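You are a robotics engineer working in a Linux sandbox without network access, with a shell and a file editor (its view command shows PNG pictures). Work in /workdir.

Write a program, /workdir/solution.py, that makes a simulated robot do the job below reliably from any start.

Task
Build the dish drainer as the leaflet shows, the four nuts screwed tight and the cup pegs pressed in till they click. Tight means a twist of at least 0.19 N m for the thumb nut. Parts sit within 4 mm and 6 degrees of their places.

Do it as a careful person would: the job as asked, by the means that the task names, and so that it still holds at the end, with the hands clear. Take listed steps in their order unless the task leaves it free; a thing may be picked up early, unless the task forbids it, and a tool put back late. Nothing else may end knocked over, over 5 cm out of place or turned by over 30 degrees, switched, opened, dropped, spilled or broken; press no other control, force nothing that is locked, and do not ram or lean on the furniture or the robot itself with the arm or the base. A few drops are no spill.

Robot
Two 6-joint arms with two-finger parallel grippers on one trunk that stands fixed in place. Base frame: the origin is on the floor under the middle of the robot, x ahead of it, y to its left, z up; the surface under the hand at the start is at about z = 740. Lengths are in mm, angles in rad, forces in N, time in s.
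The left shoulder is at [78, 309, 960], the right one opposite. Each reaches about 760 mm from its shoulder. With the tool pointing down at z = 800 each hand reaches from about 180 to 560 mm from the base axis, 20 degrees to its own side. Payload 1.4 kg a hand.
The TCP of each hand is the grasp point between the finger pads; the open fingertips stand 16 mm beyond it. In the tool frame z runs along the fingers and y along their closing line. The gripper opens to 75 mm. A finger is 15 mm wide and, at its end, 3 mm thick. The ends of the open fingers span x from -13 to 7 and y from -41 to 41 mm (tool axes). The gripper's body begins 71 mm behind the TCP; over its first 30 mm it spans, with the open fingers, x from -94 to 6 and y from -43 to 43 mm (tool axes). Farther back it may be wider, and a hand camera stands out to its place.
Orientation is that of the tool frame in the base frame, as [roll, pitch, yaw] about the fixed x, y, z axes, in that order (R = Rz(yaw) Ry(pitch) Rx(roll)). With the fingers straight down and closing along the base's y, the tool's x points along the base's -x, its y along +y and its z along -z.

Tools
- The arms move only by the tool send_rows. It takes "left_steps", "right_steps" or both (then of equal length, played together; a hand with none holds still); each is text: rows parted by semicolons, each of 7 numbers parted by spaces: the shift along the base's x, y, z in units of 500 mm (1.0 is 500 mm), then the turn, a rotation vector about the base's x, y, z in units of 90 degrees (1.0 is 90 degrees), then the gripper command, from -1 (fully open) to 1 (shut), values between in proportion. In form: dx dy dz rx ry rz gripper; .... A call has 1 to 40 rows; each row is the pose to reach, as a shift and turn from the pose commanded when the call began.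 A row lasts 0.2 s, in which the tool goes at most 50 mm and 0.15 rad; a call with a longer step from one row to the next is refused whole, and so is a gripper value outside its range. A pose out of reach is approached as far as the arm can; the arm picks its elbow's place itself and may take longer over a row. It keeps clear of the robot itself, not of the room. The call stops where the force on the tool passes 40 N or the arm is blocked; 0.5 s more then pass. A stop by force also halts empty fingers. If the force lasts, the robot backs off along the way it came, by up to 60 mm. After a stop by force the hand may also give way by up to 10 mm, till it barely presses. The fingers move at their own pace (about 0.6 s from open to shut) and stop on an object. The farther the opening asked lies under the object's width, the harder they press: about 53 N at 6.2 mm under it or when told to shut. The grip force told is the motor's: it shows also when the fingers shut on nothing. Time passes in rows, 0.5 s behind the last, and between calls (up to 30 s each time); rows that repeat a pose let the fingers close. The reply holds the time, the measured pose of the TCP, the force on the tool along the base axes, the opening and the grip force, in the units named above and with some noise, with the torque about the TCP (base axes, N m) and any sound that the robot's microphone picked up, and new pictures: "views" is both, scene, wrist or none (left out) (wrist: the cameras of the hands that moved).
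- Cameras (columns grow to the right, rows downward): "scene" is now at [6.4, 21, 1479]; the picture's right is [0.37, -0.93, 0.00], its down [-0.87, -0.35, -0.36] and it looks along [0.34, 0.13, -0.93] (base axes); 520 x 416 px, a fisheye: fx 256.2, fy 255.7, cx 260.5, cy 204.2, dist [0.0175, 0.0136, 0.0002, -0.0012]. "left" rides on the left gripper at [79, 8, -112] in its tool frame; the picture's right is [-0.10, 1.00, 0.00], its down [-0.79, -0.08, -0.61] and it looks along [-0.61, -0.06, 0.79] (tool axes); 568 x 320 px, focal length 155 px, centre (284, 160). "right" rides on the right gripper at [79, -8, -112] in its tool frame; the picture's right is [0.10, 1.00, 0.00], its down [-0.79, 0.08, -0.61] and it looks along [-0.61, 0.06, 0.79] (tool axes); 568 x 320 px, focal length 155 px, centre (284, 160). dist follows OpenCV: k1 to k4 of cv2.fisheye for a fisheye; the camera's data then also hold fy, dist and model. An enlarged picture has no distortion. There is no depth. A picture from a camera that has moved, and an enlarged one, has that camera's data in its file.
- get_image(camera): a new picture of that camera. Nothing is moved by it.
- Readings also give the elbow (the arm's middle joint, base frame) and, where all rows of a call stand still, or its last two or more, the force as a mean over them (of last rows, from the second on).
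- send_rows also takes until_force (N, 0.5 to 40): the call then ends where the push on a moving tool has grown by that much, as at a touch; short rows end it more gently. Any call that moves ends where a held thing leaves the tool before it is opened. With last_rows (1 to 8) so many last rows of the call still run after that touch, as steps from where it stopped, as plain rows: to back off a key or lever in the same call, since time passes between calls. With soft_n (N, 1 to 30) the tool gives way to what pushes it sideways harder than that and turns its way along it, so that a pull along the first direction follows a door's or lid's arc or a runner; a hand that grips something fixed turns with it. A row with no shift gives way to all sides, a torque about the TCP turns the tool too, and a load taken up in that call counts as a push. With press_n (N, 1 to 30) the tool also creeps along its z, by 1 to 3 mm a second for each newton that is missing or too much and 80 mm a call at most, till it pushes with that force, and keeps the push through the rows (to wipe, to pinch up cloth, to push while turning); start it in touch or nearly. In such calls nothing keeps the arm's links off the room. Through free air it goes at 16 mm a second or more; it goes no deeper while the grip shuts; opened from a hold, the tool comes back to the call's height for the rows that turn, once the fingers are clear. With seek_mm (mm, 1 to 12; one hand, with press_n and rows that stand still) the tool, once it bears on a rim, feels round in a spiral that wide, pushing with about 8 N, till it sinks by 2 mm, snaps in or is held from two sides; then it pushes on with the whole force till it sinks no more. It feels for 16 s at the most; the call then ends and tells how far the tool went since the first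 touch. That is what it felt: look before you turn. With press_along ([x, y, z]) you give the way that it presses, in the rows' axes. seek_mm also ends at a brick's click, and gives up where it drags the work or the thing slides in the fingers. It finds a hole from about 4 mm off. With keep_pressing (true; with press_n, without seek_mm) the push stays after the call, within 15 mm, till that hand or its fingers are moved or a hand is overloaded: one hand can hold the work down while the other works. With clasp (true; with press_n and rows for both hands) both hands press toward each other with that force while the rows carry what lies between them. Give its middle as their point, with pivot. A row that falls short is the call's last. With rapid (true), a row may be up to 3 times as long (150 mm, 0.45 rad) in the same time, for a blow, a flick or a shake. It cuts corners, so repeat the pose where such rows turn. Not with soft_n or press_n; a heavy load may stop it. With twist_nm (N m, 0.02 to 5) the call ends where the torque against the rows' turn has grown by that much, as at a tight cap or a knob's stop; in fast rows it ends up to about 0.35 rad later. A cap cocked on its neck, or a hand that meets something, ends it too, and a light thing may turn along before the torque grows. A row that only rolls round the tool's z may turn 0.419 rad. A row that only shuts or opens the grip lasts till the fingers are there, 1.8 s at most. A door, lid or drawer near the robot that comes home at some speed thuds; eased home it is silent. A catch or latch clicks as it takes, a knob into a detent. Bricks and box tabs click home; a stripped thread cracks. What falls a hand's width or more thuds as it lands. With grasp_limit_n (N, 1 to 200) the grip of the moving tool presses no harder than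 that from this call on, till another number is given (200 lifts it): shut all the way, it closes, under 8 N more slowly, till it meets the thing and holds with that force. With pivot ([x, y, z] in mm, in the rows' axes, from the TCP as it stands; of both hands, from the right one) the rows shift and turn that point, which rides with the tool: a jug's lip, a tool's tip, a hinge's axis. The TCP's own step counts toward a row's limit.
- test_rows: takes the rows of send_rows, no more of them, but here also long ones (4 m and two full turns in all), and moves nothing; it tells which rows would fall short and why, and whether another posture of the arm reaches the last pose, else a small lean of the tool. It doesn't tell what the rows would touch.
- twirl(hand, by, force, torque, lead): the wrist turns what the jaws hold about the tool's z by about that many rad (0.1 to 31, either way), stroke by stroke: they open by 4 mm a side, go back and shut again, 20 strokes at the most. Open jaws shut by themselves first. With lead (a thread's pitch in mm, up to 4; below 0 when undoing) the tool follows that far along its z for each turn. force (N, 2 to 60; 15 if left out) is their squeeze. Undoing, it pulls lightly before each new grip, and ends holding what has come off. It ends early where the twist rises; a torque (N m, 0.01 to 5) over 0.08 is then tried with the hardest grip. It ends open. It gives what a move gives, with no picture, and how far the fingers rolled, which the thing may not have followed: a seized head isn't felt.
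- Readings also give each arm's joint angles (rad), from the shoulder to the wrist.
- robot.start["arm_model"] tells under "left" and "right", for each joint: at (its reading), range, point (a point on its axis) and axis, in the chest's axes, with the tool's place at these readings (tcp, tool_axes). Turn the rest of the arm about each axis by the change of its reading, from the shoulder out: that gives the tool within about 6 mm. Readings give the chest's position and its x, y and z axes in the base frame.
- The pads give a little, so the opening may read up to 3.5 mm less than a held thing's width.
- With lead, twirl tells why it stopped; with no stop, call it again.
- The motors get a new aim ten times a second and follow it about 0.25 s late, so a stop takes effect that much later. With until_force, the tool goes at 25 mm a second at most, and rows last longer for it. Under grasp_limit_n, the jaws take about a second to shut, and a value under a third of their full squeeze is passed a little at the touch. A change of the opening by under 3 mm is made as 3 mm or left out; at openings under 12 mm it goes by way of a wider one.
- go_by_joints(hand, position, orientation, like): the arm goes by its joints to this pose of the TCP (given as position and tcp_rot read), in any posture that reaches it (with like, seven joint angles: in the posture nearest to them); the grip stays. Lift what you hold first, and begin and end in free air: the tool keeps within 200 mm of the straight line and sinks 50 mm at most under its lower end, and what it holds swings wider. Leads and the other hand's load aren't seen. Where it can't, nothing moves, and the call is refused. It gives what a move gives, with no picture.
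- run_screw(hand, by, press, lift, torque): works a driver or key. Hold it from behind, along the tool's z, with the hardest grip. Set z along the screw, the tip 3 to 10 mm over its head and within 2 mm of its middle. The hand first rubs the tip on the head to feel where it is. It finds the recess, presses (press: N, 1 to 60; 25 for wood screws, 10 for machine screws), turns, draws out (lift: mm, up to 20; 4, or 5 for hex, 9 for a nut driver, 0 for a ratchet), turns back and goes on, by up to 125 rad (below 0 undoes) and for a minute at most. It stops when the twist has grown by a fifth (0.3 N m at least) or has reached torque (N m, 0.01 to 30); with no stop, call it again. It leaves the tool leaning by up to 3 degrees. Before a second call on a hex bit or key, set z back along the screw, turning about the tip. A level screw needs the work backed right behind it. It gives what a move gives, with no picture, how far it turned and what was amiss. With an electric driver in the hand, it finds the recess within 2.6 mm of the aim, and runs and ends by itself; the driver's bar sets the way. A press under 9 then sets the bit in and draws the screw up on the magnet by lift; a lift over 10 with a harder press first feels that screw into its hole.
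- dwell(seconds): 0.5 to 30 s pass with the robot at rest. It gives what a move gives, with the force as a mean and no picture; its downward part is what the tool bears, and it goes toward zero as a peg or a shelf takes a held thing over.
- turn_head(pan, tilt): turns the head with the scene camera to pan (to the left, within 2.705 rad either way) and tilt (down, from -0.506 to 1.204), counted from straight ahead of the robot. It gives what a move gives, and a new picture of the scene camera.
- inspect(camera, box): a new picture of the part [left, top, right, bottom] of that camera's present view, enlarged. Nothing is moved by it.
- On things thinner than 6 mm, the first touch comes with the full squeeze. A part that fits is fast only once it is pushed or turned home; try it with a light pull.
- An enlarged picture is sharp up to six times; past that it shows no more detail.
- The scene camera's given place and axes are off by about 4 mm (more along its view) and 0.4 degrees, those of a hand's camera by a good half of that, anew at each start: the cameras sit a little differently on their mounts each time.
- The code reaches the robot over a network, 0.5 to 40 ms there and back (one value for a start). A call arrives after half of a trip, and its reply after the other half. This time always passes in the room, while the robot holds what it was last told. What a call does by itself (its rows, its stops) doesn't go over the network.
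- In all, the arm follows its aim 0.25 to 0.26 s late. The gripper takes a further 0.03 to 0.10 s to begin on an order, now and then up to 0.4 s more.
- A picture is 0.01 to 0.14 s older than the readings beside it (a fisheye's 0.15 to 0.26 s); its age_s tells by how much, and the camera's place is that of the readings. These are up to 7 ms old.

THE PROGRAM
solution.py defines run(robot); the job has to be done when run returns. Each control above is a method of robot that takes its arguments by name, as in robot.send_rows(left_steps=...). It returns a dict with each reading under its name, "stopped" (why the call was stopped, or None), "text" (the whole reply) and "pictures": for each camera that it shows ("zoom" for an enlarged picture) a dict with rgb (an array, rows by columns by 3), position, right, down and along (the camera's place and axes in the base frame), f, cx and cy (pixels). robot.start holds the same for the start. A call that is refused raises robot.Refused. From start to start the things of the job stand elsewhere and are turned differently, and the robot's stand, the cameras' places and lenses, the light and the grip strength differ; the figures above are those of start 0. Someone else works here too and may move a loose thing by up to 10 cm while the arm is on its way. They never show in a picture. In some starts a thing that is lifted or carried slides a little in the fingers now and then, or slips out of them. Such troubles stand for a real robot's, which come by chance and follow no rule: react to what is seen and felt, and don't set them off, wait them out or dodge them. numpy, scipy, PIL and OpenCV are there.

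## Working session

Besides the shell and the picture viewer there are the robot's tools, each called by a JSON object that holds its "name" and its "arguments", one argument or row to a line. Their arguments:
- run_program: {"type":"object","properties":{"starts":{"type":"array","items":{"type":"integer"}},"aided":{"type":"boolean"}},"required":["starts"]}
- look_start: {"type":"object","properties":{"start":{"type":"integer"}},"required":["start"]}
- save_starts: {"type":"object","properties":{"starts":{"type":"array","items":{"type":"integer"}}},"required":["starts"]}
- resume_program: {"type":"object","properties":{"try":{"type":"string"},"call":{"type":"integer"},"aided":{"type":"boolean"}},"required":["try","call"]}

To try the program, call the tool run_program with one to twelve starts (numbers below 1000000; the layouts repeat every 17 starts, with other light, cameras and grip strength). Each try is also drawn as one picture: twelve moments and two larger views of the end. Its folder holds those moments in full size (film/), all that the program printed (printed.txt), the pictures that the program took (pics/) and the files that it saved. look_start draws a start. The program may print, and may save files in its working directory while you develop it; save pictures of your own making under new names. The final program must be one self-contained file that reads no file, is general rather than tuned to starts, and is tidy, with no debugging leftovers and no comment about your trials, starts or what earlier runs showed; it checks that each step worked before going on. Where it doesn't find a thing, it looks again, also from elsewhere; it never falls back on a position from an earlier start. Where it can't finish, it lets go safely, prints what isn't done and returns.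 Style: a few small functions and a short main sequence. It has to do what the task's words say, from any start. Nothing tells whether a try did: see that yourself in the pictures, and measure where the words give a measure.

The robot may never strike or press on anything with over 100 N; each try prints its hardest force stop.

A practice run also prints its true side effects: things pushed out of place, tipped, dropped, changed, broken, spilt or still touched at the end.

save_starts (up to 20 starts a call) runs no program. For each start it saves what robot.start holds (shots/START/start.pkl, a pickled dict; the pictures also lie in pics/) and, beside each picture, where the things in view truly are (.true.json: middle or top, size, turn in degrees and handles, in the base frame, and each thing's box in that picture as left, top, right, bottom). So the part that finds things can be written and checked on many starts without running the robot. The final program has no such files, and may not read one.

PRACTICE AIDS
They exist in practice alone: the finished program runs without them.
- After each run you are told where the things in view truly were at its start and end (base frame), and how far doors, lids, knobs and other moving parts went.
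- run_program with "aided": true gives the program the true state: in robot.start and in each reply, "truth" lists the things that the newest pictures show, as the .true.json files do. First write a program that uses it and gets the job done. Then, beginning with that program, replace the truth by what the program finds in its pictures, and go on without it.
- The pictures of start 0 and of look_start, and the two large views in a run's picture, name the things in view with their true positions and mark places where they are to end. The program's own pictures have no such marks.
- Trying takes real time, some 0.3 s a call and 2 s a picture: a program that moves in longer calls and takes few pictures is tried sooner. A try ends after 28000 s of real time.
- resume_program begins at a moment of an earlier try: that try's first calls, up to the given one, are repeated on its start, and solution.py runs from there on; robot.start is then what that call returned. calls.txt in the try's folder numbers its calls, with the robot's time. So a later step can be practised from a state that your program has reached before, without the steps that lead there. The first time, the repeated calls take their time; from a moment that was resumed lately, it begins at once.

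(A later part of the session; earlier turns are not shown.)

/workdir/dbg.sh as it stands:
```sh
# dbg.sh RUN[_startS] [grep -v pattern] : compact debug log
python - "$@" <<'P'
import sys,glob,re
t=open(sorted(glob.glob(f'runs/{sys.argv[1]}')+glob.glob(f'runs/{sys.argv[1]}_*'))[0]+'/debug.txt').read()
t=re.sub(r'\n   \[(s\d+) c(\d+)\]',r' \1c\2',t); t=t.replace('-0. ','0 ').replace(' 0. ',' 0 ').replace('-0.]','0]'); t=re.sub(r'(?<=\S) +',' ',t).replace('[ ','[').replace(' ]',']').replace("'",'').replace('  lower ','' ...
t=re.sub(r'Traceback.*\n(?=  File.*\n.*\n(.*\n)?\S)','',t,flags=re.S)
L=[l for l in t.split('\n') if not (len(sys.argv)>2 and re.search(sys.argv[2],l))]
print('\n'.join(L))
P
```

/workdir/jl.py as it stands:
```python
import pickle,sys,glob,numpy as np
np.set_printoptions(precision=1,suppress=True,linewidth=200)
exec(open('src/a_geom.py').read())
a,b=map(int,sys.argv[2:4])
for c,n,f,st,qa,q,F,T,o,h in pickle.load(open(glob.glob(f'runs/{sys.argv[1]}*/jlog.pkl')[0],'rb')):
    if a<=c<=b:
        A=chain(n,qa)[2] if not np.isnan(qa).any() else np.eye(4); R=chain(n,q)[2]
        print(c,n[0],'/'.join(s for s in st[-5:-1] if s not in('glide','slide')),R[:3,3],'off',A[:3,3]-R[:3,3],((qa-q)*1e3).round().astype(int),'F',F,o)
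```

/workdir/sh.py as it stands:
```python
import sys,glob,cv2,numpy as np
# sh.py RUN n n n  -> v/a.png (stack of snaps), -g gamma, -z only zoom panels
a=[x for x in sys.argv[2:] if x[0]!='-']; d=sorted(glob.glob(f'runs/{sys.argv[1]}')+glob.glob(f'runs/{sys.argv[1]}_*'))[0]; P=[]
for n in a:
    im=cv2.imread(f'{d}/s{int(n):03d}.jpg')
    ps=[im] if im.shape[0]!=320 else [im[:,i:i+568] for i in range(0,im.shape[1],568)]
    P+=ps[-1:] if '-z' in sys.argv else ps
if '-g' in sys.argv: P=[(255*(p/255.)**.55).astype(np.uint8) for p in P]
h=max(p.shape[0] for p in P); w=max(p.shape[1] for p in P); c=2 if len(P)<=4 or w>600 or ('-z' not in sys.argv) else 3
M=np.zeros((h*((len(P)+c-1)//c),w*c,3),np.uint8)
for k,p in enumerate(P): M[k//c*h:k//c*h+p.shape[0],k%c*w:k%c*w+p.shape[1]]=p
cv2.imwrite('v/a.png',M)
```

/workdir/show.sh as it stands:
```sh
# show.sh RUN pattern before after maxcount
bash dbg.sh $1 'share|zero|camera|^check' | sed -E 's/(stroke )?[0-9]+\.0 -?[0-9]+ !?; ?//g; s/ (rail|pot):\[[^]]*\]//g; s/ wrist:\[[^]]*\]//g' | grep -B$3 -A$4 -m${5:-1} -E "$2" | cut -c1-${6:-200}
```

View /workdir/v/b.png

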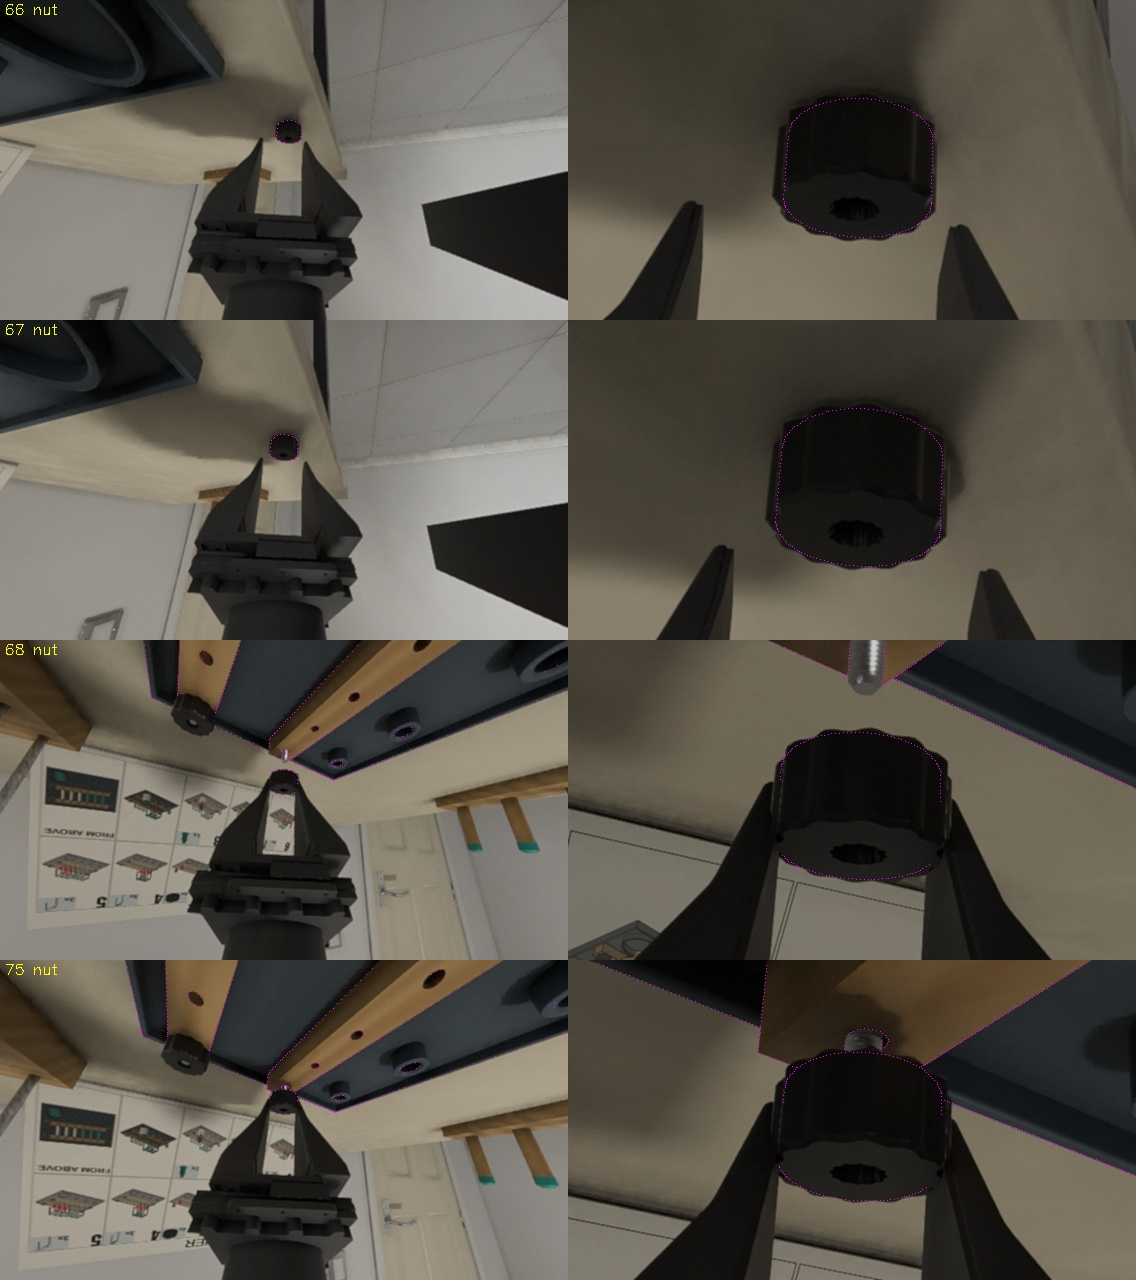

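View /workdir/v/a.png

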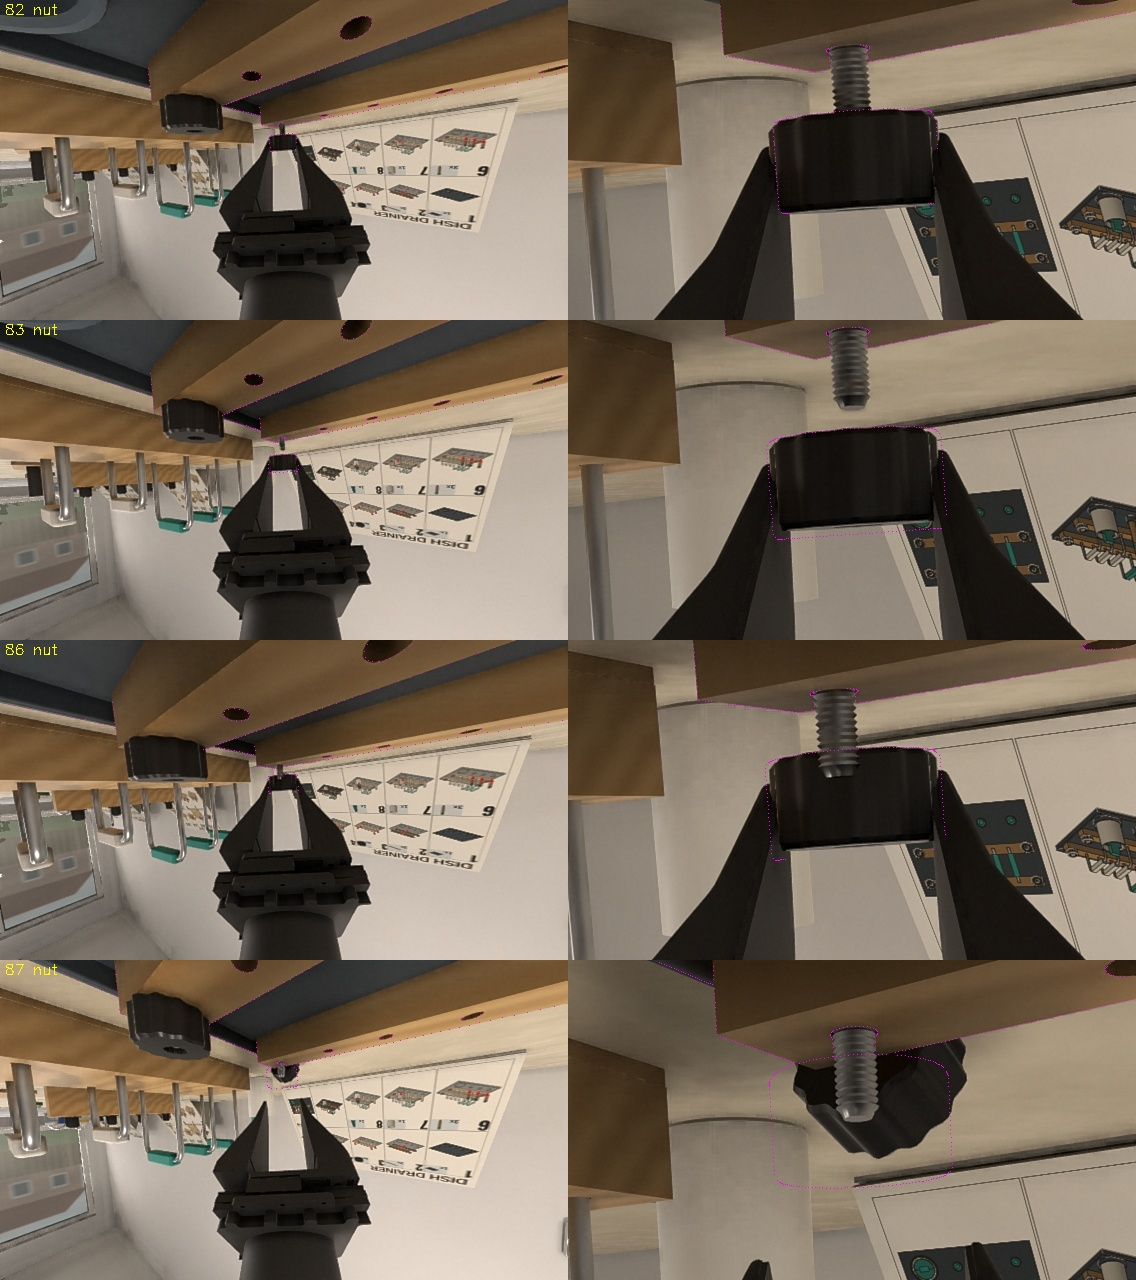

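```bash
cd /workdir && bash show.sh 058_start144 'SETBACK the tall' 44 1 1 170
```

```text
  miss [0.1 3.2 1.8 5.7 -0.2 11.]
  look {tall hoop: 0.54, base: 1.0, rail: 1.0} pinch:[0.1 0 -0.2 -1.6 0 -0.4] base:[0.2 0 0 0 0 0.5] s102c1182
  TRUE tall hoop held [1.1 -0.8 -0.8] tilt 1 rel [1. 9.4 -0.8]
  miss [0.8 -2.1 -0.6 -11.6 -1.9 5.9]
  look {tall hoop: 0.56, base: 1.0, rail: 1.0} pinch:[-0.1 0 -0.3 -0.6 0 -0.8] base:[-0.1 0.2 0 0 0 0.4] s103c1186
  TRUE tall hoop held [1.6 -0.6 -0.7] tilt 0 rel [0.9 9.7 -0.7]
  miss [0.6 0.2 -0.4 3.2 -3.2 -3.7]
23.3 0 -0.8; lower 19.9 0 -0.1; lower 19.7 1 4.2; lower 20.0 2 1.7; lower 19.9 3 2.5; lower 19.7 4 -1.3; lower 19.5 5 4.0; lower 19.5 6 4.0;
  slide [-0.8 0 -0.6] 0.64 0.65
  look {tall hoop: 0.62, base: 1.0, rail: 1.0} pinch:[-0.1 0 -0.2 0.7 0 0.2] base:[-0.1 0 0 0 0 -0.5] s104c1198
  TRUE tall hoop held [2. -0.9 -0.1] tilt 0 rel [1.2 10.1 -0.1]
  seated 0 0 [0.6 5.5 20.1 19.6 -3.4 4.5]
  slide [-0.8 0 -0.6] 0.65 0.60
  look {tall hoop: 0.63, base: 1.0, rail: 1.0} pinch:[-0.3 0 -0.4 -1. 0 0.6] base:[-0.3 -0.1 0 0 0 0] s105c1202
  TRUE tall hoop held [2.3 -0.2 -0.3] tilt 0 rel [0.7 10.3 -0.3]
  miss [-0.1 0.4 1.9 6. 1. 3.9]
  look {tall hoop: 0.57, base: 0.98, rail: 1.0} pinch:[-0.2 0 -0.3 -1.9 0 0.5] base:[0.1 -0.1 0 0 0 -0.1] s106c1206
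  TRUE tall hoop held [2.2 -0.4 -0.1] tilt 1 rel [0.9 10.4 -0.1]
  miss [-0.8 -1.6 -1.9 -9.9 -0.3 9.]
  look {tall hoop: 0.59, base: 1.0, rail: 1.0} pinch:[-0.3 0 -0.4 -0.9 0 -0.4] base:[-0.1 0 0 0 0 0.4] s107c1210
  TRUE tall hoop held [1.7 -0.5 0.2] tilt 1 rel [1.1 10. 0.2]
  miss [0.3 -0.4 1.4 -0.9 0.3 -1.8]
22.3 0 -1.1; lower 19.9 0 1.0; lower 19.9 1 0.7; lower 19.8 2 3.3; lower 19.9 3 2.5; lower 19.7 4 4.3; lower 19.9 5 2.0; lower 19.8 6 1.5;
  slide [-0.8 0 -0.6] 0.67 0.44
  look {tall hoop: 0.65, base: 0.98, rail: 0.98} pinch:[-0.2 0 -0.4 -1.6 0 -0.1] base:[0.1 0 0 0 0 -0.1] s108c1222
  TRUE tall hoop held [2.4 -0.8 0.3] tilt 0 rel [1.2 10.6 0.3]
  seated 0 2.5 [1.5 7. 20.6 18.1 -5.1 9.6]
  slide [-0.8 0 -0.6] 0.64 0.72
  look {tall hoop: 0.57, base: 0.69, rail: 1.0} pinch:[-0.2 0 -0.3 -0.5 0 -0.8] base:[-0.1 -0.4 0 0 0 -1.2] s109c1226
  TRUE tall hoop held [2.6 -0.7 -0.4] tilt 1 rel [1.1 11.1 -0.4]
  miss [1.5 8.2 1.8 4.6 -2.7 17.6]
  look {tall hoop: 0.52, base: 0.99, rail: 0.99} pinch:[-0.3 -0.1 -0.5 0 0 -1.] base:[-0.1 0.4 0 0 0 0.2] s110c1230
  TRUE tall hoop held [2.6 -1.3 0.4] tilt 2 rel [1.8 10.9 0.4]
  miss [1.3 -3.3 -1.4 -13.1 -2.5 0.5]
  look {tall hoop: 0.59, base: 0.99, rail: 1.0} pinch:[0 0 -0.3 -1.2 0 -0.5] base:[0.1 0 0 0 0 1.1] s111c1234
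  TRUE tall hoop held [2.4 -0.8 0] tilt 1 rel [1.2 10.7 0]
  miss [0.2 0.5 0.2 2.4 1.4 -2.]
22.7 0 -1.0; lower 17.1 0 1.7; lower 11.6 0 0.2; lower 4.3 0 1.6; lower 0.8 0 -0.2; lower 0.6 1 11.9;
  slide [-2.5 0 -1.7] 0.57 0.56
  look {tall hoop: 0.45, base: 1.0, rail: 0.9} pinch:[0.1 -0.1 -0.1 -1.3 0 -1.4] base:[0.2 0.1 0 0 0 0.5] s112c1244
  TRUE tall hoop held [5. -1.1 -0.9] tilt 3 rel [1.1 13.2 -0.9]
  seated 0 -2.5 [0.2 1.5 1.3 19.3 -3.1 3.3]
  look {tall hoop: 0.02, base: 0.73, rail: 0.62} base:[-1.6 -2. 0 0 0 -4.] tall hoop:[-0.1 0 0 0 -11.8 -0.5] s113c1252
  TRUE tall hoop stand [9.1 -21.8 52.8] tilt 85 rel [20.8 19. 52.8]
SETBACK the tall hoop is not seen where it was [<lambda>, build, do_step, add_part, carry, give, g, look_at] 1252
CHECKPOINT tall_hoop 1266
```

```bash
cd /workdir && bash dbg.sh 058_start145 'share|zero|camera|^check|TRUE|miss|slide \[0. 0 0' | sed -E 's/(stroke )?[0-9]+\.0 -?[0-9]+ !?; ?//g; s/ (rail|pot|base|pinch):\[[^]]*\]//g' | cut -c1-150 | grep -v -E '^  look|turns' | head -110
```

```text
find base 0.75 [354. 52.2 740.]
find hoop holder 0.43 [344.5 -189.7 740.]
find peg holder 0.62 [385. 404.6 740.]
find rail 0.64 [351.6 253.4 740.]
find rail 0.57 [351.7 312.4 740.]
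find divider 0.9 [346.8 -317.5 740.]
find pot 0.82 [443.4 -375. 740.]
find nut 0.91 [230.6 -364.1 740.]
find nut 0.86 [248.7 382.2 740.]
find nut 0.79 [503.2 -73. 740.]
find nut 0.51 [161.3 632.1 740.] s0c15
find nut 0.52 [171.4 -49.6 740.] s1c111
find nut 0.56 [165.9 -54.9 740.] s2c120
find nut 0.62 [233.6 -354.8 740.] s3c129
find nut 0.25 [612.9 -92.6 740.] s4c137
find nut 0.34 [616.2 -28.7 740.] s5c145
find nut 0.93 [168.7 -43.1 740.] s6c152
CHECKPOINT rail 152
shift [-20. -30. 0.] base inf
CHECKPOINT rail2 152
plan rail 0.0 left [351.6 253.4 740.] [0 78. 8.8]
SETBACK the rail is not where it was [<lambda>, build, do_step, add_part, carry, take, approach, g, look_at] 156
find rail 0.55 [264.6 257.4 740.] s8c170
CHECKPOINT rail 170
shift [-20. -30. 0.] base inf
CHECKPOINT rail2 170
plan rail 0.0 left [264.6 257.4 740.] [0 78. 8.8]
  there rail [-2.1 -0.2 0.9] [-0.1 -0.4 -0.1 1.9 -4.4 1.5]
  lifted rail 23.8 [0.9 -0.3 -2.6] 0.6
  slide [0 0 2.] 0.89 1.00
SETBACK the left hand finds no free way to [432. 52. 817.] [<lambda>, build, do_step, add_part, carry, give, travel, move, plan_route] 190
  slide [-0.1 0 7.] 0.49 0.59
33.1 0 -1.3; lower 28.5 0 -1.4; lower 24.0 0 -0.9; lower 19.1 0 1.8; lower 13.8 0 -0.6; lower 11.3 0 1.9; lower 9.3 0 3.2; lower 8.4 1 3.8; lower 5.4 
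  seated 0 0 [-1.7 -0.6 1.3 6.5 7.5 3.9]
CHECKPOINT rail 244
shift [0. 0 0.] base inf
CHECKPOINT rail1 244
plan rail 0.7165501479594014 left [351.7 312.4 740.] [0 -2. 8.8]
  there rail [-2.2 -0.3 1.8] [-0.5 -0.2 -0.1 -1.6 -3.6 1.6]
  lifted rail 23.4 [0.4 0.5 -3.3] 1.3
  slide [-0.2 0 -1.] 1.00 1.00
32.7 0 -0.4; lower 30.9 0 3.0; lower 28.5 0 2.9; lower 25.9 1 5.1; lower 21.4 0 0.1; lower 16.7 0 0.9; lower 14.0 1 4.4; lower 10.8 0 0.1; lower 6.9 0
  seated 0 0 [-0.7 0.1 0.9 4.3 3.1 -8.7]
CHECKPOINT rail0 302
CHECKPOINT nut 302
shift [0. 0 0.] base inf
CHECKPOINT nut4 302
plan nut 0.0 left [248.7 382.2 740.] [-125. 78. 35.]
STOPPED stopped in row 10 (left hand): the force on the tool passed its limit at 40 N (the readings are from after the stop); the commanded pose is no
STOPPED stopped in row 10 (left hand): the force on the tool passed its limit at 52 N (the readings are from after the stop); the commanded pose is no
  touch [-1.8 -4.6 22.3] 32.17717442235926
SETBACK something is in the way of the left hand [<lambda>, build, do_step, add_part, carry, take, approach, come_down] 312
CHECKPOINT nut 327
shift [0. 0 0.] base inf
CHECKPOINT nut4 327
plan nut 0.0 left [237.9 384.3 740.] [-125. 78. 35.]
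  there nut [-0.2 0.7 -1.3] [-0.1 0.3 0.3 -47.1 -24.3 -8.2]
  lifted nut 25.0 [0.9 2.2 -1.9] 2.6
  slide [0 -0.1 1.] 0.74 0.77
  slide [0 0 1.] 0.72 0.79
1.7 0 2.3; lower 0.7 1 9.1;
  slide [0 0 1.] 0.70 0.73
  seated 6 0 [0.1 5.9 6.9 2. 10.3 0.3]
6.5 0 -1.7; lower 2.8 0 2.5; lower -0.2 0 1.9; lower -1.0 1 7.3;
  seated 0 0 [-1.4 -0.2 -0.4 1.3 7.4 2.1]
CHECKPOINT nut3s 397
strokes 1.1538461538461537 [0 84. -72.]
  there nut [1.8 -1.4 -1.1] [0.1 1.2 0.7 -53.9 -20.2 -12.7]
look {nut: 0.78, base: 0.95, rail: 0.98} wrist:[0.1 0 -0.3 6.2 -0.7 -1.5] nut:[0.5 0.1 -0.2 -0.5 10.7 0.3] s39c489
CHECKPOINT nut3 490
plan nut 0.1849895004017751 right [503.2 -73. 740.] [125. 78. 35.]
  there nut [5. 1.8 -1.4] [0.1 0.8 0.3 1.8 -3.5 5.]
  lifted nut 24.6 [0.6 -0.1 -0.3] 3.0
  slide [0. 0 1.] 0.76 0.86
  slide [0. 0 1.] 0.67 0.77
1.1 0 2.1; lower 0.6 1 6.7;
  seated 6 0 [-1. 6.9 6.4 3.7 -7.5 2.3]
6.9 0 -0.2; lower 4.2 0 1.8; lower -0.5 0 -0.6; lower -1.2 1 6.6;
  seated 0 0 [-0.3 0 -0.8 4.2 1.3 5.4]
CHECKPOINT nut2s 564
strokes 1.2297109620504953 [0 138. -18.]
  there nut [1. 0.7 -1.] [0.1 0.4 0.1 -0.9 -1.7 1.2]
look {nut: 0.76, base: 0.11, rail: 0.67} wrist:[0.1 0.2 0.2 3.3 0.1 -0.9] nut:[-0.2 -0.1 0.1 0.4 2.2 0] s53c661
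CHECKPOINT nut2 662
plan nut 0.19038588736669287 right [230.6 -364.1 740.] [125. -2. 35.]
  there nut [0.3 0 0.6] [-0.2 0 -0.2 0.5 1.6 -2.8]
  lifted nut 24.6 [-0.6 -0.3 -1.8] 0.4
  slide [0.5 0 -3.] 0.25 0.65
  slide [0.5 0 -3.] 0.22 0.60
0.8 0 2.4; lower 0.2 1 5.6;
  seated 6 0 [-1.9 5.4 6.4 0.4 5.2 2.7]
6.2 0 0.3; lower 2.2 0 1.4; lower -1.5 0 4.1; lower -1.8 1 8.8;
  seated 0 0 [-0.2 0.2 -0.5 0 5.1 -10.4]
CHECKPOINT nut1s 728
strokes 1.1538461538461537 [0 138. -18.]
  there nut [-1.4 -1.3 1.6] [-0.3 0.3 0 1.1 2.4 0.3]
look {nut: 0.74, base: 0.33, rail: 0.88} wrist:[-0.1 0 0.1 -0.2 1.6 -0.3] nut:[0 0 0 0.1 1.6 -0.2] s67c818
CHECKPOINT nut1 819
plan nut inf None [168.7 -43.1 740.] [-125. -2. 35.]
SETBACK no hand can bring a nut to its place [<lambda>, build, do_step, add_part] 819
CHECKPOINT nut 834
shift [0. 0 0.] base inf
CHECKPOINT nut1 834
plan nut inf None [168.7 -43.1 740.] [-125. -2. 35.]
SETBACK no hand can bring a nut to its place [<lambda>, build, do_step, add_part] 834
CHECKPOINT nut 845
shift [0. 0 0.] base inf
CHECKPOINT nut1 845
plan nut inf None [168.7 -43.1 740.] [-125. -2. 35.]
SETBACK no hand can bring a nut to its place [<lambda>, build, do_step, add_part] 845
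```

```bash
cd /workdir && bash show.sh 058_start145 'STOPPED' 6 12 1 170; grep zero runs/058_start145/debug.txt; python jl.py 058_start145 303 312; bash show.sh 058_start144 's102c' 22 0 1 170
```

```text
  TRUE rail stand [-11.8 1.2 -0.1] tilt 0 rel [-0.3 0.1 -0.1]
CHECKPOINT rail0 302
CHECKPOINT nut 302
shift [0. 0 0.] base inf
CHECKPOINT nut4 302
plan nut 0.0 left [248.7 382.2 740.] [-125. 78. 35.]
STOPPED stopped in row 10 (left hand): the force on the tool passed its limit at 40 N (the readings are from after the stop); the commanded pose is now the measured one
  look {nut: 0.79} nut:[-0.3 0 0 0 0 0] s24c307
  TRUE nut stand [-22.1 8.3 0] tilt 0 
STOPPED stopped in row 10 (left hand): the force on the tool passed its limit at 52 N (the readings are from after the stop); the commanded pose is now the measured one
  touch [-1.8 -4.6 22.3] 32.17717442235926
SETBACK something is in the way of the left hand [<lambda>, build, do_step, add_part, carry, take, approach, come_down] 312
CHECKPOINT nut 327
shift [0. 0 0.] base inf
CHECKPOINT nut4 327
plan nut 0.0 left [237.9 384.3 740.] [-125. 78. 35.]
  look {nut: 0.78} nut:[-0.1 -0.5 0 0 0 0] s26c332
  TRUE nut stand [-23.8 5.5 0] tilt 0 
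  look {nut: 0.81} nut:[0.3 -0.2 0 0 0 0] s27c338
zero [-23.9   6.8  12.9  42.  -22.6  21.1] [-2.5  3.5 -0.2]
zero [ 16.9  -3.4   5.8 -46.   -3.1  43.5] [-14.8  -1.5   0.1]
303 l move/go [361.   34.4 816.3] off [-0.1  1.  -0.2] [-1 -3  6 -4  1  1] F [-0.7 -0.5 -1.9] 30.8
304 l travel/move/swing [340.5 379.3 895.7] off [0.5 0.8 0.9] [ 0  1 -6  5  5  8] F [3.1 0.8 1.2] 37.8
305 l move/go [305.3 365.6 830.3] off [0. 0. 0.] [0 0 0 0 0 0] F [ 0.  -1.4  4.2] 37.8
306 l approach/g/look_at/view [305.1 366.2 830.1] off [ 0.2 -0.6  0.2] [ 1  1 -1  1 -2 -1] F [-2.  -1.5  3.9] 37.8
308 l come_down/settle [295.1 357.7 812.3] off [0. 0. 0.] [0 0 0 0 0 0] F [ 1.  -1.6  7.5] 37.8
309 l take/approach/come_down/settle [292.9 361.  811.7] off [-1.8  0.7 -3.4] [ -4  10   6 -11   4  -1] F [-1.5 -3.2 11.9] 37.8
310 l take/approach/come_down/settle [292.3 362.4 810.8] off [-5.2  3.3 -6.5] [ -4  13  11 -13  30   5] F [-1.5 -3.4 16.4] 38.2
311 l take/approach/come_down/settle [292.4 363.  809.7] off [-9.3  6.7 -9.4] [-5 17 11 -8 63  8] F [-1.8 -4.6 22.3] 38.2
312 l come_down/relax [291.7 362.4 812.2] off [ 0.7  0.6 -1.5] [ -5   6   3 -13  -8  -4] F [-0.1 -1.7  2.8] 37.8
  look {tall hoop: 0.63, base: 0.97, rail: 1.0} pinch:[0 -0.1 -0.3 -0.2 0 -2.8] base:[0.2 0 0 0 0 -0.9] s96c1150
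  TRUE tall hoop held [0 -0.1 0.4] tilt 1 rel [0.3 7.7 0.4]
  seated 0 0 [-0.3 2.6 20.6 11. -3.1 8.7]
  slide [-0.8 0 -0.6] 0.56 0.69
  look {tall hoop: 0.64, base: 1.0, rail: 1.0} pinch:[-0.2 0 -0.3 -0.6 0 0.5] base:[0.1 -0.3 0 0 0 0.2] s97c1154
  TRUE tall hoop held [1. -0.4 -0.9] tilt 0 rel [0.3 9. -0.9]
  miss [-0.2 1.2 2.3 -0.9 -1. 15.2]
  look {tall hoop: 0.62, base: 1.0, rail: 1.0} pinch:[0.1 0 -0.3 -2.1 0 0] base:[-0.2 0 0 0 0 -0.1] s98c1158
  TRUE tall hoop held [1. -0.6 -1.2] tilt 0 rel [0.8 9. -1.2]
  miss [0.5 -2.5 -2. -11.7 -0.9 4.1]
  look {tall hoop: 0.63, base: 1.0, rail: 1.0} pinch:[-0.1 0 -0.3 -0.6 0 0.2] base:[-0.1 0.1 0 0 0 0.5] s99c1162
  TRUE tall hoop held [1.3 0.1 -0.3] tilt 1 rel [0.2 9.2 -0.3]
  miss [0.6 0.5 -0.1 0.5 2. -0.1]
23.0 0 -1.2; lower 20.2 0 -1.9; lower 19.8 1 3.4; lower 19.7 2 0.5; lower 19.3 3 5.6; lower 19.5 4 4.3; lower 19.3 5 4.1; lower 19.4 6 3.4;
  slide [-0.8 0 -0.6] 0.60 0.70
  look {tall hoop: 0.69, base: 0.98, rail: 1.0} pinch:[-0.1 0 -0.3 -0.4 0 -0.5] base:[-0.1 0.1 0 0 0 -0.7] s100c1174
  TRUE tall hoop held [1.5 -0.3 -0.5] tilt 1 rel [0.7 9.3 -0.5]
  seated 0 0 [0.9 4.7 20.7 18.5 -0.5 0.6]
  slide [-0.8 0 -0.6] 0.60 0.62
  look {tall hoop: 0.59, base: 0.99, rail: 1.0} pinch:[-0.2 0 -0.4 -0.7 0 -0.3] base:[0.1 -0.5 0 0 0 -0.1] s101c1178
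  TRUE tall hoop held [1.4 -0.5 -0.4] tilt 0 rel [0.8 9.6 -0.4]
  miss [0.1 3.2 1.8 5.7 -0.2 11.]
  look {tall hoop: 0.54, base: 1.0, rail: 1.0} pinch:[0.1 0 -0.2 -1.6 0 -0.4] base:[0.2 0 0 0 0 0.5] s102c1182
```

```bash
cd /workdir && bash show.sh 058_start144 's96c' 30 0 1 150 | grep -v '^  look'; python sh.py 058_start144 93 96 112 113; cp v/a.png v/b.png; python sh.py 058_start145 24 26 -g
```

```text
  TRUE nut stand [-7.6 -0.4 -0.2] tilt 0 rel [0.6 0.5 -0.2]
  there nut [-0.7 0.3 0.4] [0.1 0.4 0.2 5. 4.3 -2.6]
look {nut: 0.66, base: 0.88, rail: 1.0} base:[0.5 -0.2 0 0 0 -0.7] nut:[0.1 0.3 -0.1 -0.4 1.3 0.2] s90c1100
  TRUE nut stand [-8.1 -0.5 -0.3] tilt 0 rel [0.2 0.3 -0.3]
  turns 6.07 base [0.5 -0.2 0 0 0 -0.7]
CHECKPOINT nut0 1101
CHECKPOINT tall_hoop 1101
shift [0. 0 0.] base inf
CHECKPOINT tall_hoop3 1101
plan tall hoop 3.157211438825927 left [489.6 -137.1 745.] [-85. 38. 8.8]
  TRUE tall hoop stand [-5.8 -10.3 0.1] tilt 0 
  TRUE tall hoop stand [-6.5 -8.9 0.2] tilt 0 
  there tall hoop [-9.8 6.2 -0.5] [-0.1 1. 0.6 -0.7 5.4 -7.]
  lifted tall hoop 11.3 [5.6 -2.1 -0.6] 2.1
  slide [0. 0 0.] 0.52 0.52
  slide [0. 0 0.] 0.45 0.45
  TRUE tall hoop held [0.9 -0.1 -0.9] tilt 1 rel [-0.5 9.2 -0.9]
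  miss [0.3 -6.7 7.3 -20.6 5.3 2.2]
  TRUE tall hoop held [0.8 0.4 0.2] tilt 1 rel [-0.5 8.6 0.2]
  miss [2.3 -2.3 -0.6 -6.4 -1.7 7.1]
  TRUE tall hoop held [0.7 0.5 -0.3] tilt 1 rel [-0.1 8.4 -0.3]
  miss [0.5 -0.5 -0.1 -2.9 -2.1 -4.7]
22.5 0 -0.4; lower 20.4 1 2.1; lower 20.8 2 4.4; lower 20.1 3 4.4; lower 20.4 4 4.5; lower 20.3 5 3.6; lower 20.2 6 4.1;
  slide [-0.8 0 -0.6] 0.54 0.65
```

View /workdir/v/b.png

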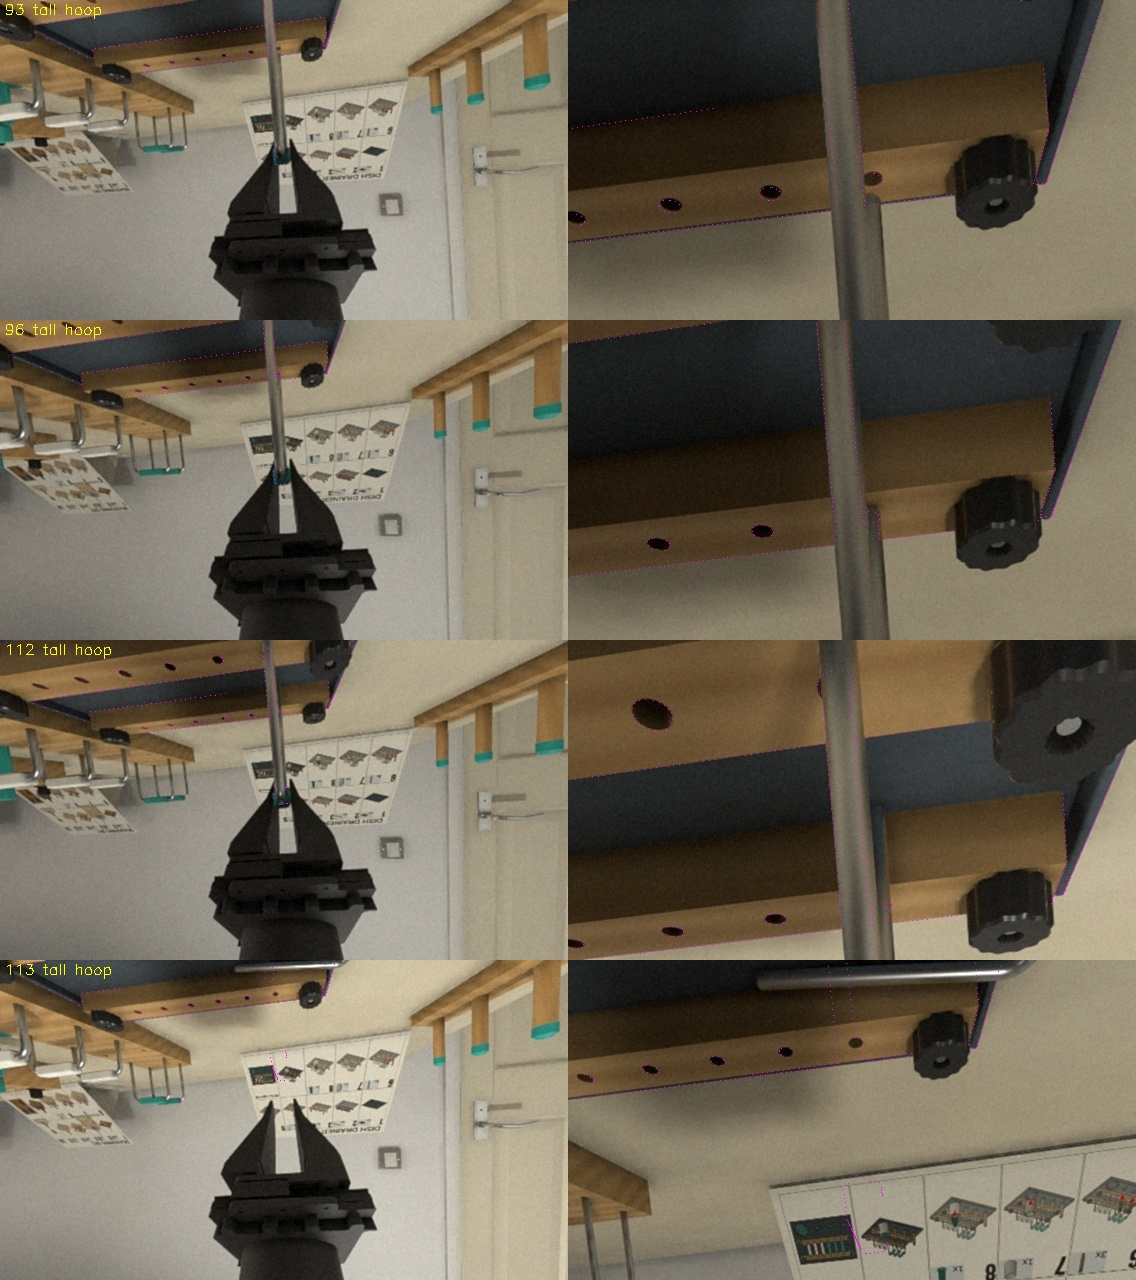

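View /workdir/v/a.png

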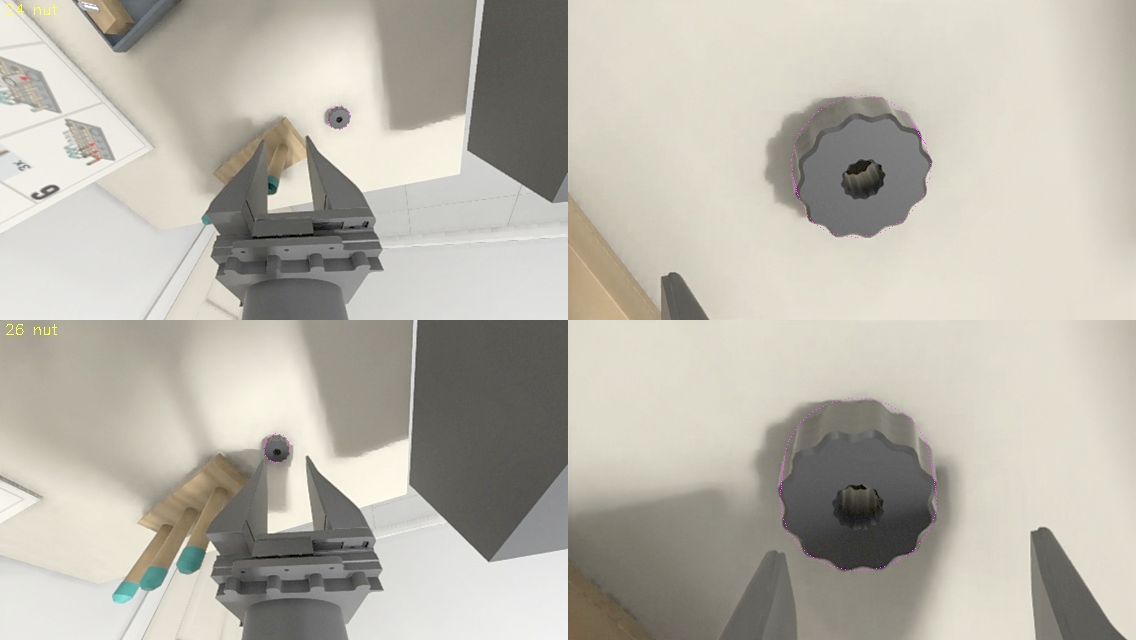

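```bash
cd /workdir && cat lib.py rp.py sv.py t5.py sub.py; nproc; python jl.py 058_start144 1102 1118; python sh.py 058_start144 91 92
```

```text
import glob, pickle, os
for _f in sorted(glob.glob('/workdir/src/[a-z]_*.py')):
    exec(compile(open(_f).read(),_f,'exec'))
from PIL import Image
np.set_printoptions(precision=2,suppress=True,linewidth=170)
def load(run):
    return pickle.load(open(glob.glob(f'/workdir/runs/{run}*')[0]+'/log.pkl','rb'))
def readpose(r,h): return frame(r[h+'_position'],Rotation.from_euler('xyz',r[h+'_tcp_rot']).as_matrix())
def overlay(view,bodies,scene=None,scale=2,allo=False,edges=None):
    im=cv2.resize(view.rgb,None,fx=scale,fy=scale,interpolation=cv2.INTER_CUBIC)
    def dots(px,col):
        for p in px:
            x,y=((p+0.5)*scale-0.5).round().astype(int)
            if 0<=x<im.shape[1] and 0<=y<im.shape[0]: im[y,x]=col; 
    for b in bodies:
        if allo:
            for s in b.solids:
                old=s.traced; s.traced=True
            P,_,_=outline(b,view,2.0); px,d=view.project(P); dots(px[d>20],(255,0,255))
        else:
            e=Edges(b,view,scene or bodies,1.5); dots(e.pixels(),(255,0,255))
    return im
def grid(ims,cols,out):
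    h=max(i.shape[0] for i in ims);w=max(i.shape[1] for i in ims)
    M=np.zeros((h*((len(ims)+cols-1)//cols),w*cols,3),np.uint8)
    for k,i in enumerate(ims): M[(k//cols)*h:(k//cols)*h+i.shape[0],(k%cols)*w:(k%cols)*w+i.shape[1]]=i
    Image.fromarray(M).save(out)
def hand_bodies(T,opening):
    tool=Body('palm',T)
    return [tool,Body('finger+',frame((0,opening/2,0)),tool),Body('finger-',frame((0,-opening/2,0)),tool)]
def truth_scene(things):
    out=[]
    for t in things:
        k={'drainer base':'base','drainer rail':'rail','cutlery pot':'pot','pot divider':'divider','thumb nut':'nut','cup peg':'peg'}.get(t['name'],t['name'])
        out.append(Body(k,frame((*t['centre'][:2],t['foot_top_z'][0]),rz(np.radians(t['yaw'])))))
    return out
import sys, json
def debug(*a,**k): pass
def snap(*a,**k): pass
for _c in (Body,Solid,Hand,World): setattr(sys.modules['__main__'],_c.__name__,_c)
def picture(d,n):
    f=glob.glob(f'{d}/pics/{n:03d}_*.png')[0]; p=json.load(open(f[:-3]+'json')); p['rgb']=np.array(Image.open(f).convert('RGB')); return p
# replay of recorded looks: exec after lib.py.  recs(run) -> list; play(rec, fn=None, before=None)
import sys
K=np.array([1,1,1,1e3,1e3,1e3])
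def debug(*a,**k): pass
LAST=[]
def snap(views,bodies,world,tag=''): LAST[:]=[views,bodies,world]
for _c in (Body,Solid,Hand,World): setattr(sys.modules['__main__'],_c.__name__,_c)
Body.__setstate__=lambda s,d:s.__dict__.update(d,solids=SHAPES.get(d['kind'],[]))
NAMES={'rail':('drainer rail',10),'nut':('thumb nut',7),'tall hoop':('tall hoop',61),'low hoop':('low hoop',43.5),'peg':('cup peg',50),'pot':('cutlery pot',40),'divider':('pot divider',50),'base':('drainer base',21),'hoop holder':('hoop holder',17),'peg holder':('peg holder',10)}
def recs(run):
    d=glob.glob(f'/workdir/runs/{run}*')[0]; ix=d+'/sums.pkl'
    if not os.path.exists(ix): pickle.dump({int(cv2.imread(f).sum(dtype=np.int64)):f for f in glob.glob(d+'/pics/*.png')},open(ix,'wb'))
    sums=pickle.load(open(ix,'rb')); out=[]; f=open(d+'/looks.pkl','rb')
    while True:
        try: name,call,shot,blob,tape=pickle.load(f)
        except EOFError: return out
        w,args=pickle.loads(blob); part=args[0].held if name=='sight' else args[1]
        out.append(dict(run=run,name=name,call=call,shot=shot,blob=blob,tape=tape,sums=sums,kind=part.kind,wide=name=='sight' and args[2],parent=(args[1] if name=='sight' else part.parent) and (args[1] if name=='sight' else part.parent).kind))
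class Tape:
    Refused=KeyError
    def __init__(s,rec):
        s.q=[{**r,'pictures':{n:{**p,'rgb':cv2.imread(rec['sums'][p['rgb']])[...,::-1].copy()} for n,p in r['pictures'].items()}} for r in rec['tape']]; s.all=list(s.q)
    def send_rows(s,**k): return s.all[0]
    def inspect(s,**k):
        z=s.all[1:]; s.n=getattr(s,'n',-1)+1; return z[min(s.n,len(z)-1)]
def play(rec,before=None):
    world,args=pickle.loads(rec['blob']); t=Tape(rec); hand=args[0]; part=hand.held if rec['name']=='sight' else args[1]
    for o in world.hands+[world]: o.robot=t
    if before: before(world,hand,part)
    try: globals()[rec['name']](world,*args); err=None
    except Trouble as e: err=str(e)
    return world,hand,part,err,[x for r in t.all for x in r.get('truth') or []]
def error(world,part,truth):
    n,h=NAMES[part.kind]; c=apply(part.pose,(0,0,h)); P=[t for t in truth if t['name']==n]; B=[t for t in truth if t['name']=='drainer base']
    if not P: return None
    t=min(P,key=lambda t:norm(c-t['centre']))
    if B and world.base in LAST[1] and part is not world.base:
        return apply(inv(world.base.pose),c)-apply(inv(on_table(*B[0]['centre'][:2],np.radians(B[0]['yaw']))),t['centre'])
    return np.array([np.nan,np.nan,c[2]-t['centre'][2]])
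def shot(name='v/a.png'):
    views,bodies,world=LAST; im=np.hstack([overlay(v,bodies,world.scene(),1) for v in views])
    if name: cv2.imwrite(name,im[...,::-1])
    return im
# offline first-survey test on recorded runs
exec(open('lib.py').read())
def first_top(d):
    z=sorted(glob.glob(d+'/pics/*_zoom.png'))[:8]
    ps=[picture(d,int(os.path.basename(f)[:3])) for f in z]
    return top_view([View(p,Body('camera',camera_pose(p))) for p in ps])
class Fake:
    def __init__(s,d): s.start=pickle.load(open('shots/0/start.pkl','rb'))
def fresh(): return World(Fake(None))
exec(open('lib.py').read())
import __main__
Body.__setstate__=lambda s,d:s.__dict__.update(d,solids=SHAPES.get(d['kind'],[]))
def ck(run,name): return pickle.load(open(f'runs/{run}/{name}.pkl','rb'))[0]
def roompic(w,fn='v/a.png'):
    H=Room(w).heights-TABLE_Z; im=np.dstack([np.clip(H*2+60*(H>0),0,255)]*3).astype(np.uint8); im[...,0]=np.where(w.table&(H==0),120,im[...,0]); cv2.imwrite(fn,im[30:,100:650])
def sub(f,a,b):
    f='/workdir/src/'+f.removesuffix('.py')+'.py'; s=open(f).read()
    if s.count(a)!=1: print('!! NOT APPLIED',f,s.count(a),a[:70]); return
    open(f,'w').write(s.replace(a,b))
def redef(f,name,new):
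    """replace a whole top-level def (or method, if name starts with '.')"""
    import re
    f='/workdir/src/'+f.removesuffix('.py')+'.py'; s=open(f).read()
    pat=(r'^    def %s\(.*?(?=^    def |^    @|^\S|\Z)'%name[1:]) if name[0]=='.' else (r'^def %s\(.*?(?=^[^\s)]|\Z)'%name)
    m=re.search(pat,s,re.S|re.M)
    if not m: print('!! NO DEF',name); return
    tail=re.search(r'\n*\Z',m[0])[0]
    open(f,'w').write(s[:m.start()]+(new.strip('\n')+tail if new else '')+s[m.end():])
2
1102 r move/go [ 332.6  -43.3 1009.5] off [-0.5  0.   0.3] [ 1  5 -9  9 -1  6] F [-1.7 -2.6 -2.5] 34.6
1104 r park/move/swing [ 264.8 -541.2 1097.2] off [ 0.1 -0.4  0.4] [-1 -2  1 -2  2 14] F [ 0.2  1.5 -1.5] 34.6
1105 r move/go [ 113.9 -543.3 1023.2] off [0.8 0.1 0. ] [ 4 -4  4 -4  3  7] F [ 0.  -1.7  1.8] 34.6
1106 l move/go [ 269.7  540.6 1098.8] off [-1.1  1.7 -0.7] [-7 -1  5 -6 -3 -7] F [-4.6 -2.9 -4.9] 34.8
1108 l travel/move/swing [ 478.  -111.6  933. ] off [-0.8 -0.6 -1.1] [  0   2   4  -4 -11 -13] F [ 3.2 -1.3  1.4] 25.7
1109 l move/go [ 492.7 -125.9  912.2] off [-1.3 -0.2 -0.4] [ 0 -1  5 -1 -7 -7] F [ 2.9 -0.3  0.9] 25.7
1110 l approach/g/look_at/view [ 492.6 -125.9  912.1] off [-1.2 -0.2 -0.3] [ 0 -1  4  0 -7 -7] F [ 2.2 -0.7 -0.3] 25.7
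1112 l come_down/settle [ 492.4 -141.   885.8] off [-1.4  0.6 -0.3] [-1 -5 12 -4 -7 -6] F [-8.6  6.  -0.3] 25.7
1113 l take/approach/come_down/settle [ 490.6 -139.6  883. ] off [-0.7 -0.2  2.2] [ 0 -9 13 -9 -5 -5] F [ 7.  -3.2 -0.2] 25.7
1114 l take/approach/come_down/settle [ 491.8 -141.   888. ] off [-1.6  0.6 -0.9] [-1 -4 13 -5 -8 -7] F [-4.4  3.3  0. ] 25.7
1115 l take/approach/come_down/settle [ 491.3 -140.8  886.2] off [-1.7  0.9 -1.1] [ -1 -11  28 -18  -7  -5] F [ 1.5 -0.8 -0.1] 25.7
1116 l take/approach/come_down/settle [ 490.1 -140.1  883.6] off [-0.7  0.5  0.9] [ -1 -10  20 -14  -6  -6] F [ 4.6 -2.6  1. ] 25.7
1117 l approach/g/look_at/view [ 490.1 -140.1  883.6] off [-0.7  0.5  0.9] [ -1 -10  20 -14  -6  -6] F [ 5.6 -3.3 -1. ] 25.7
```

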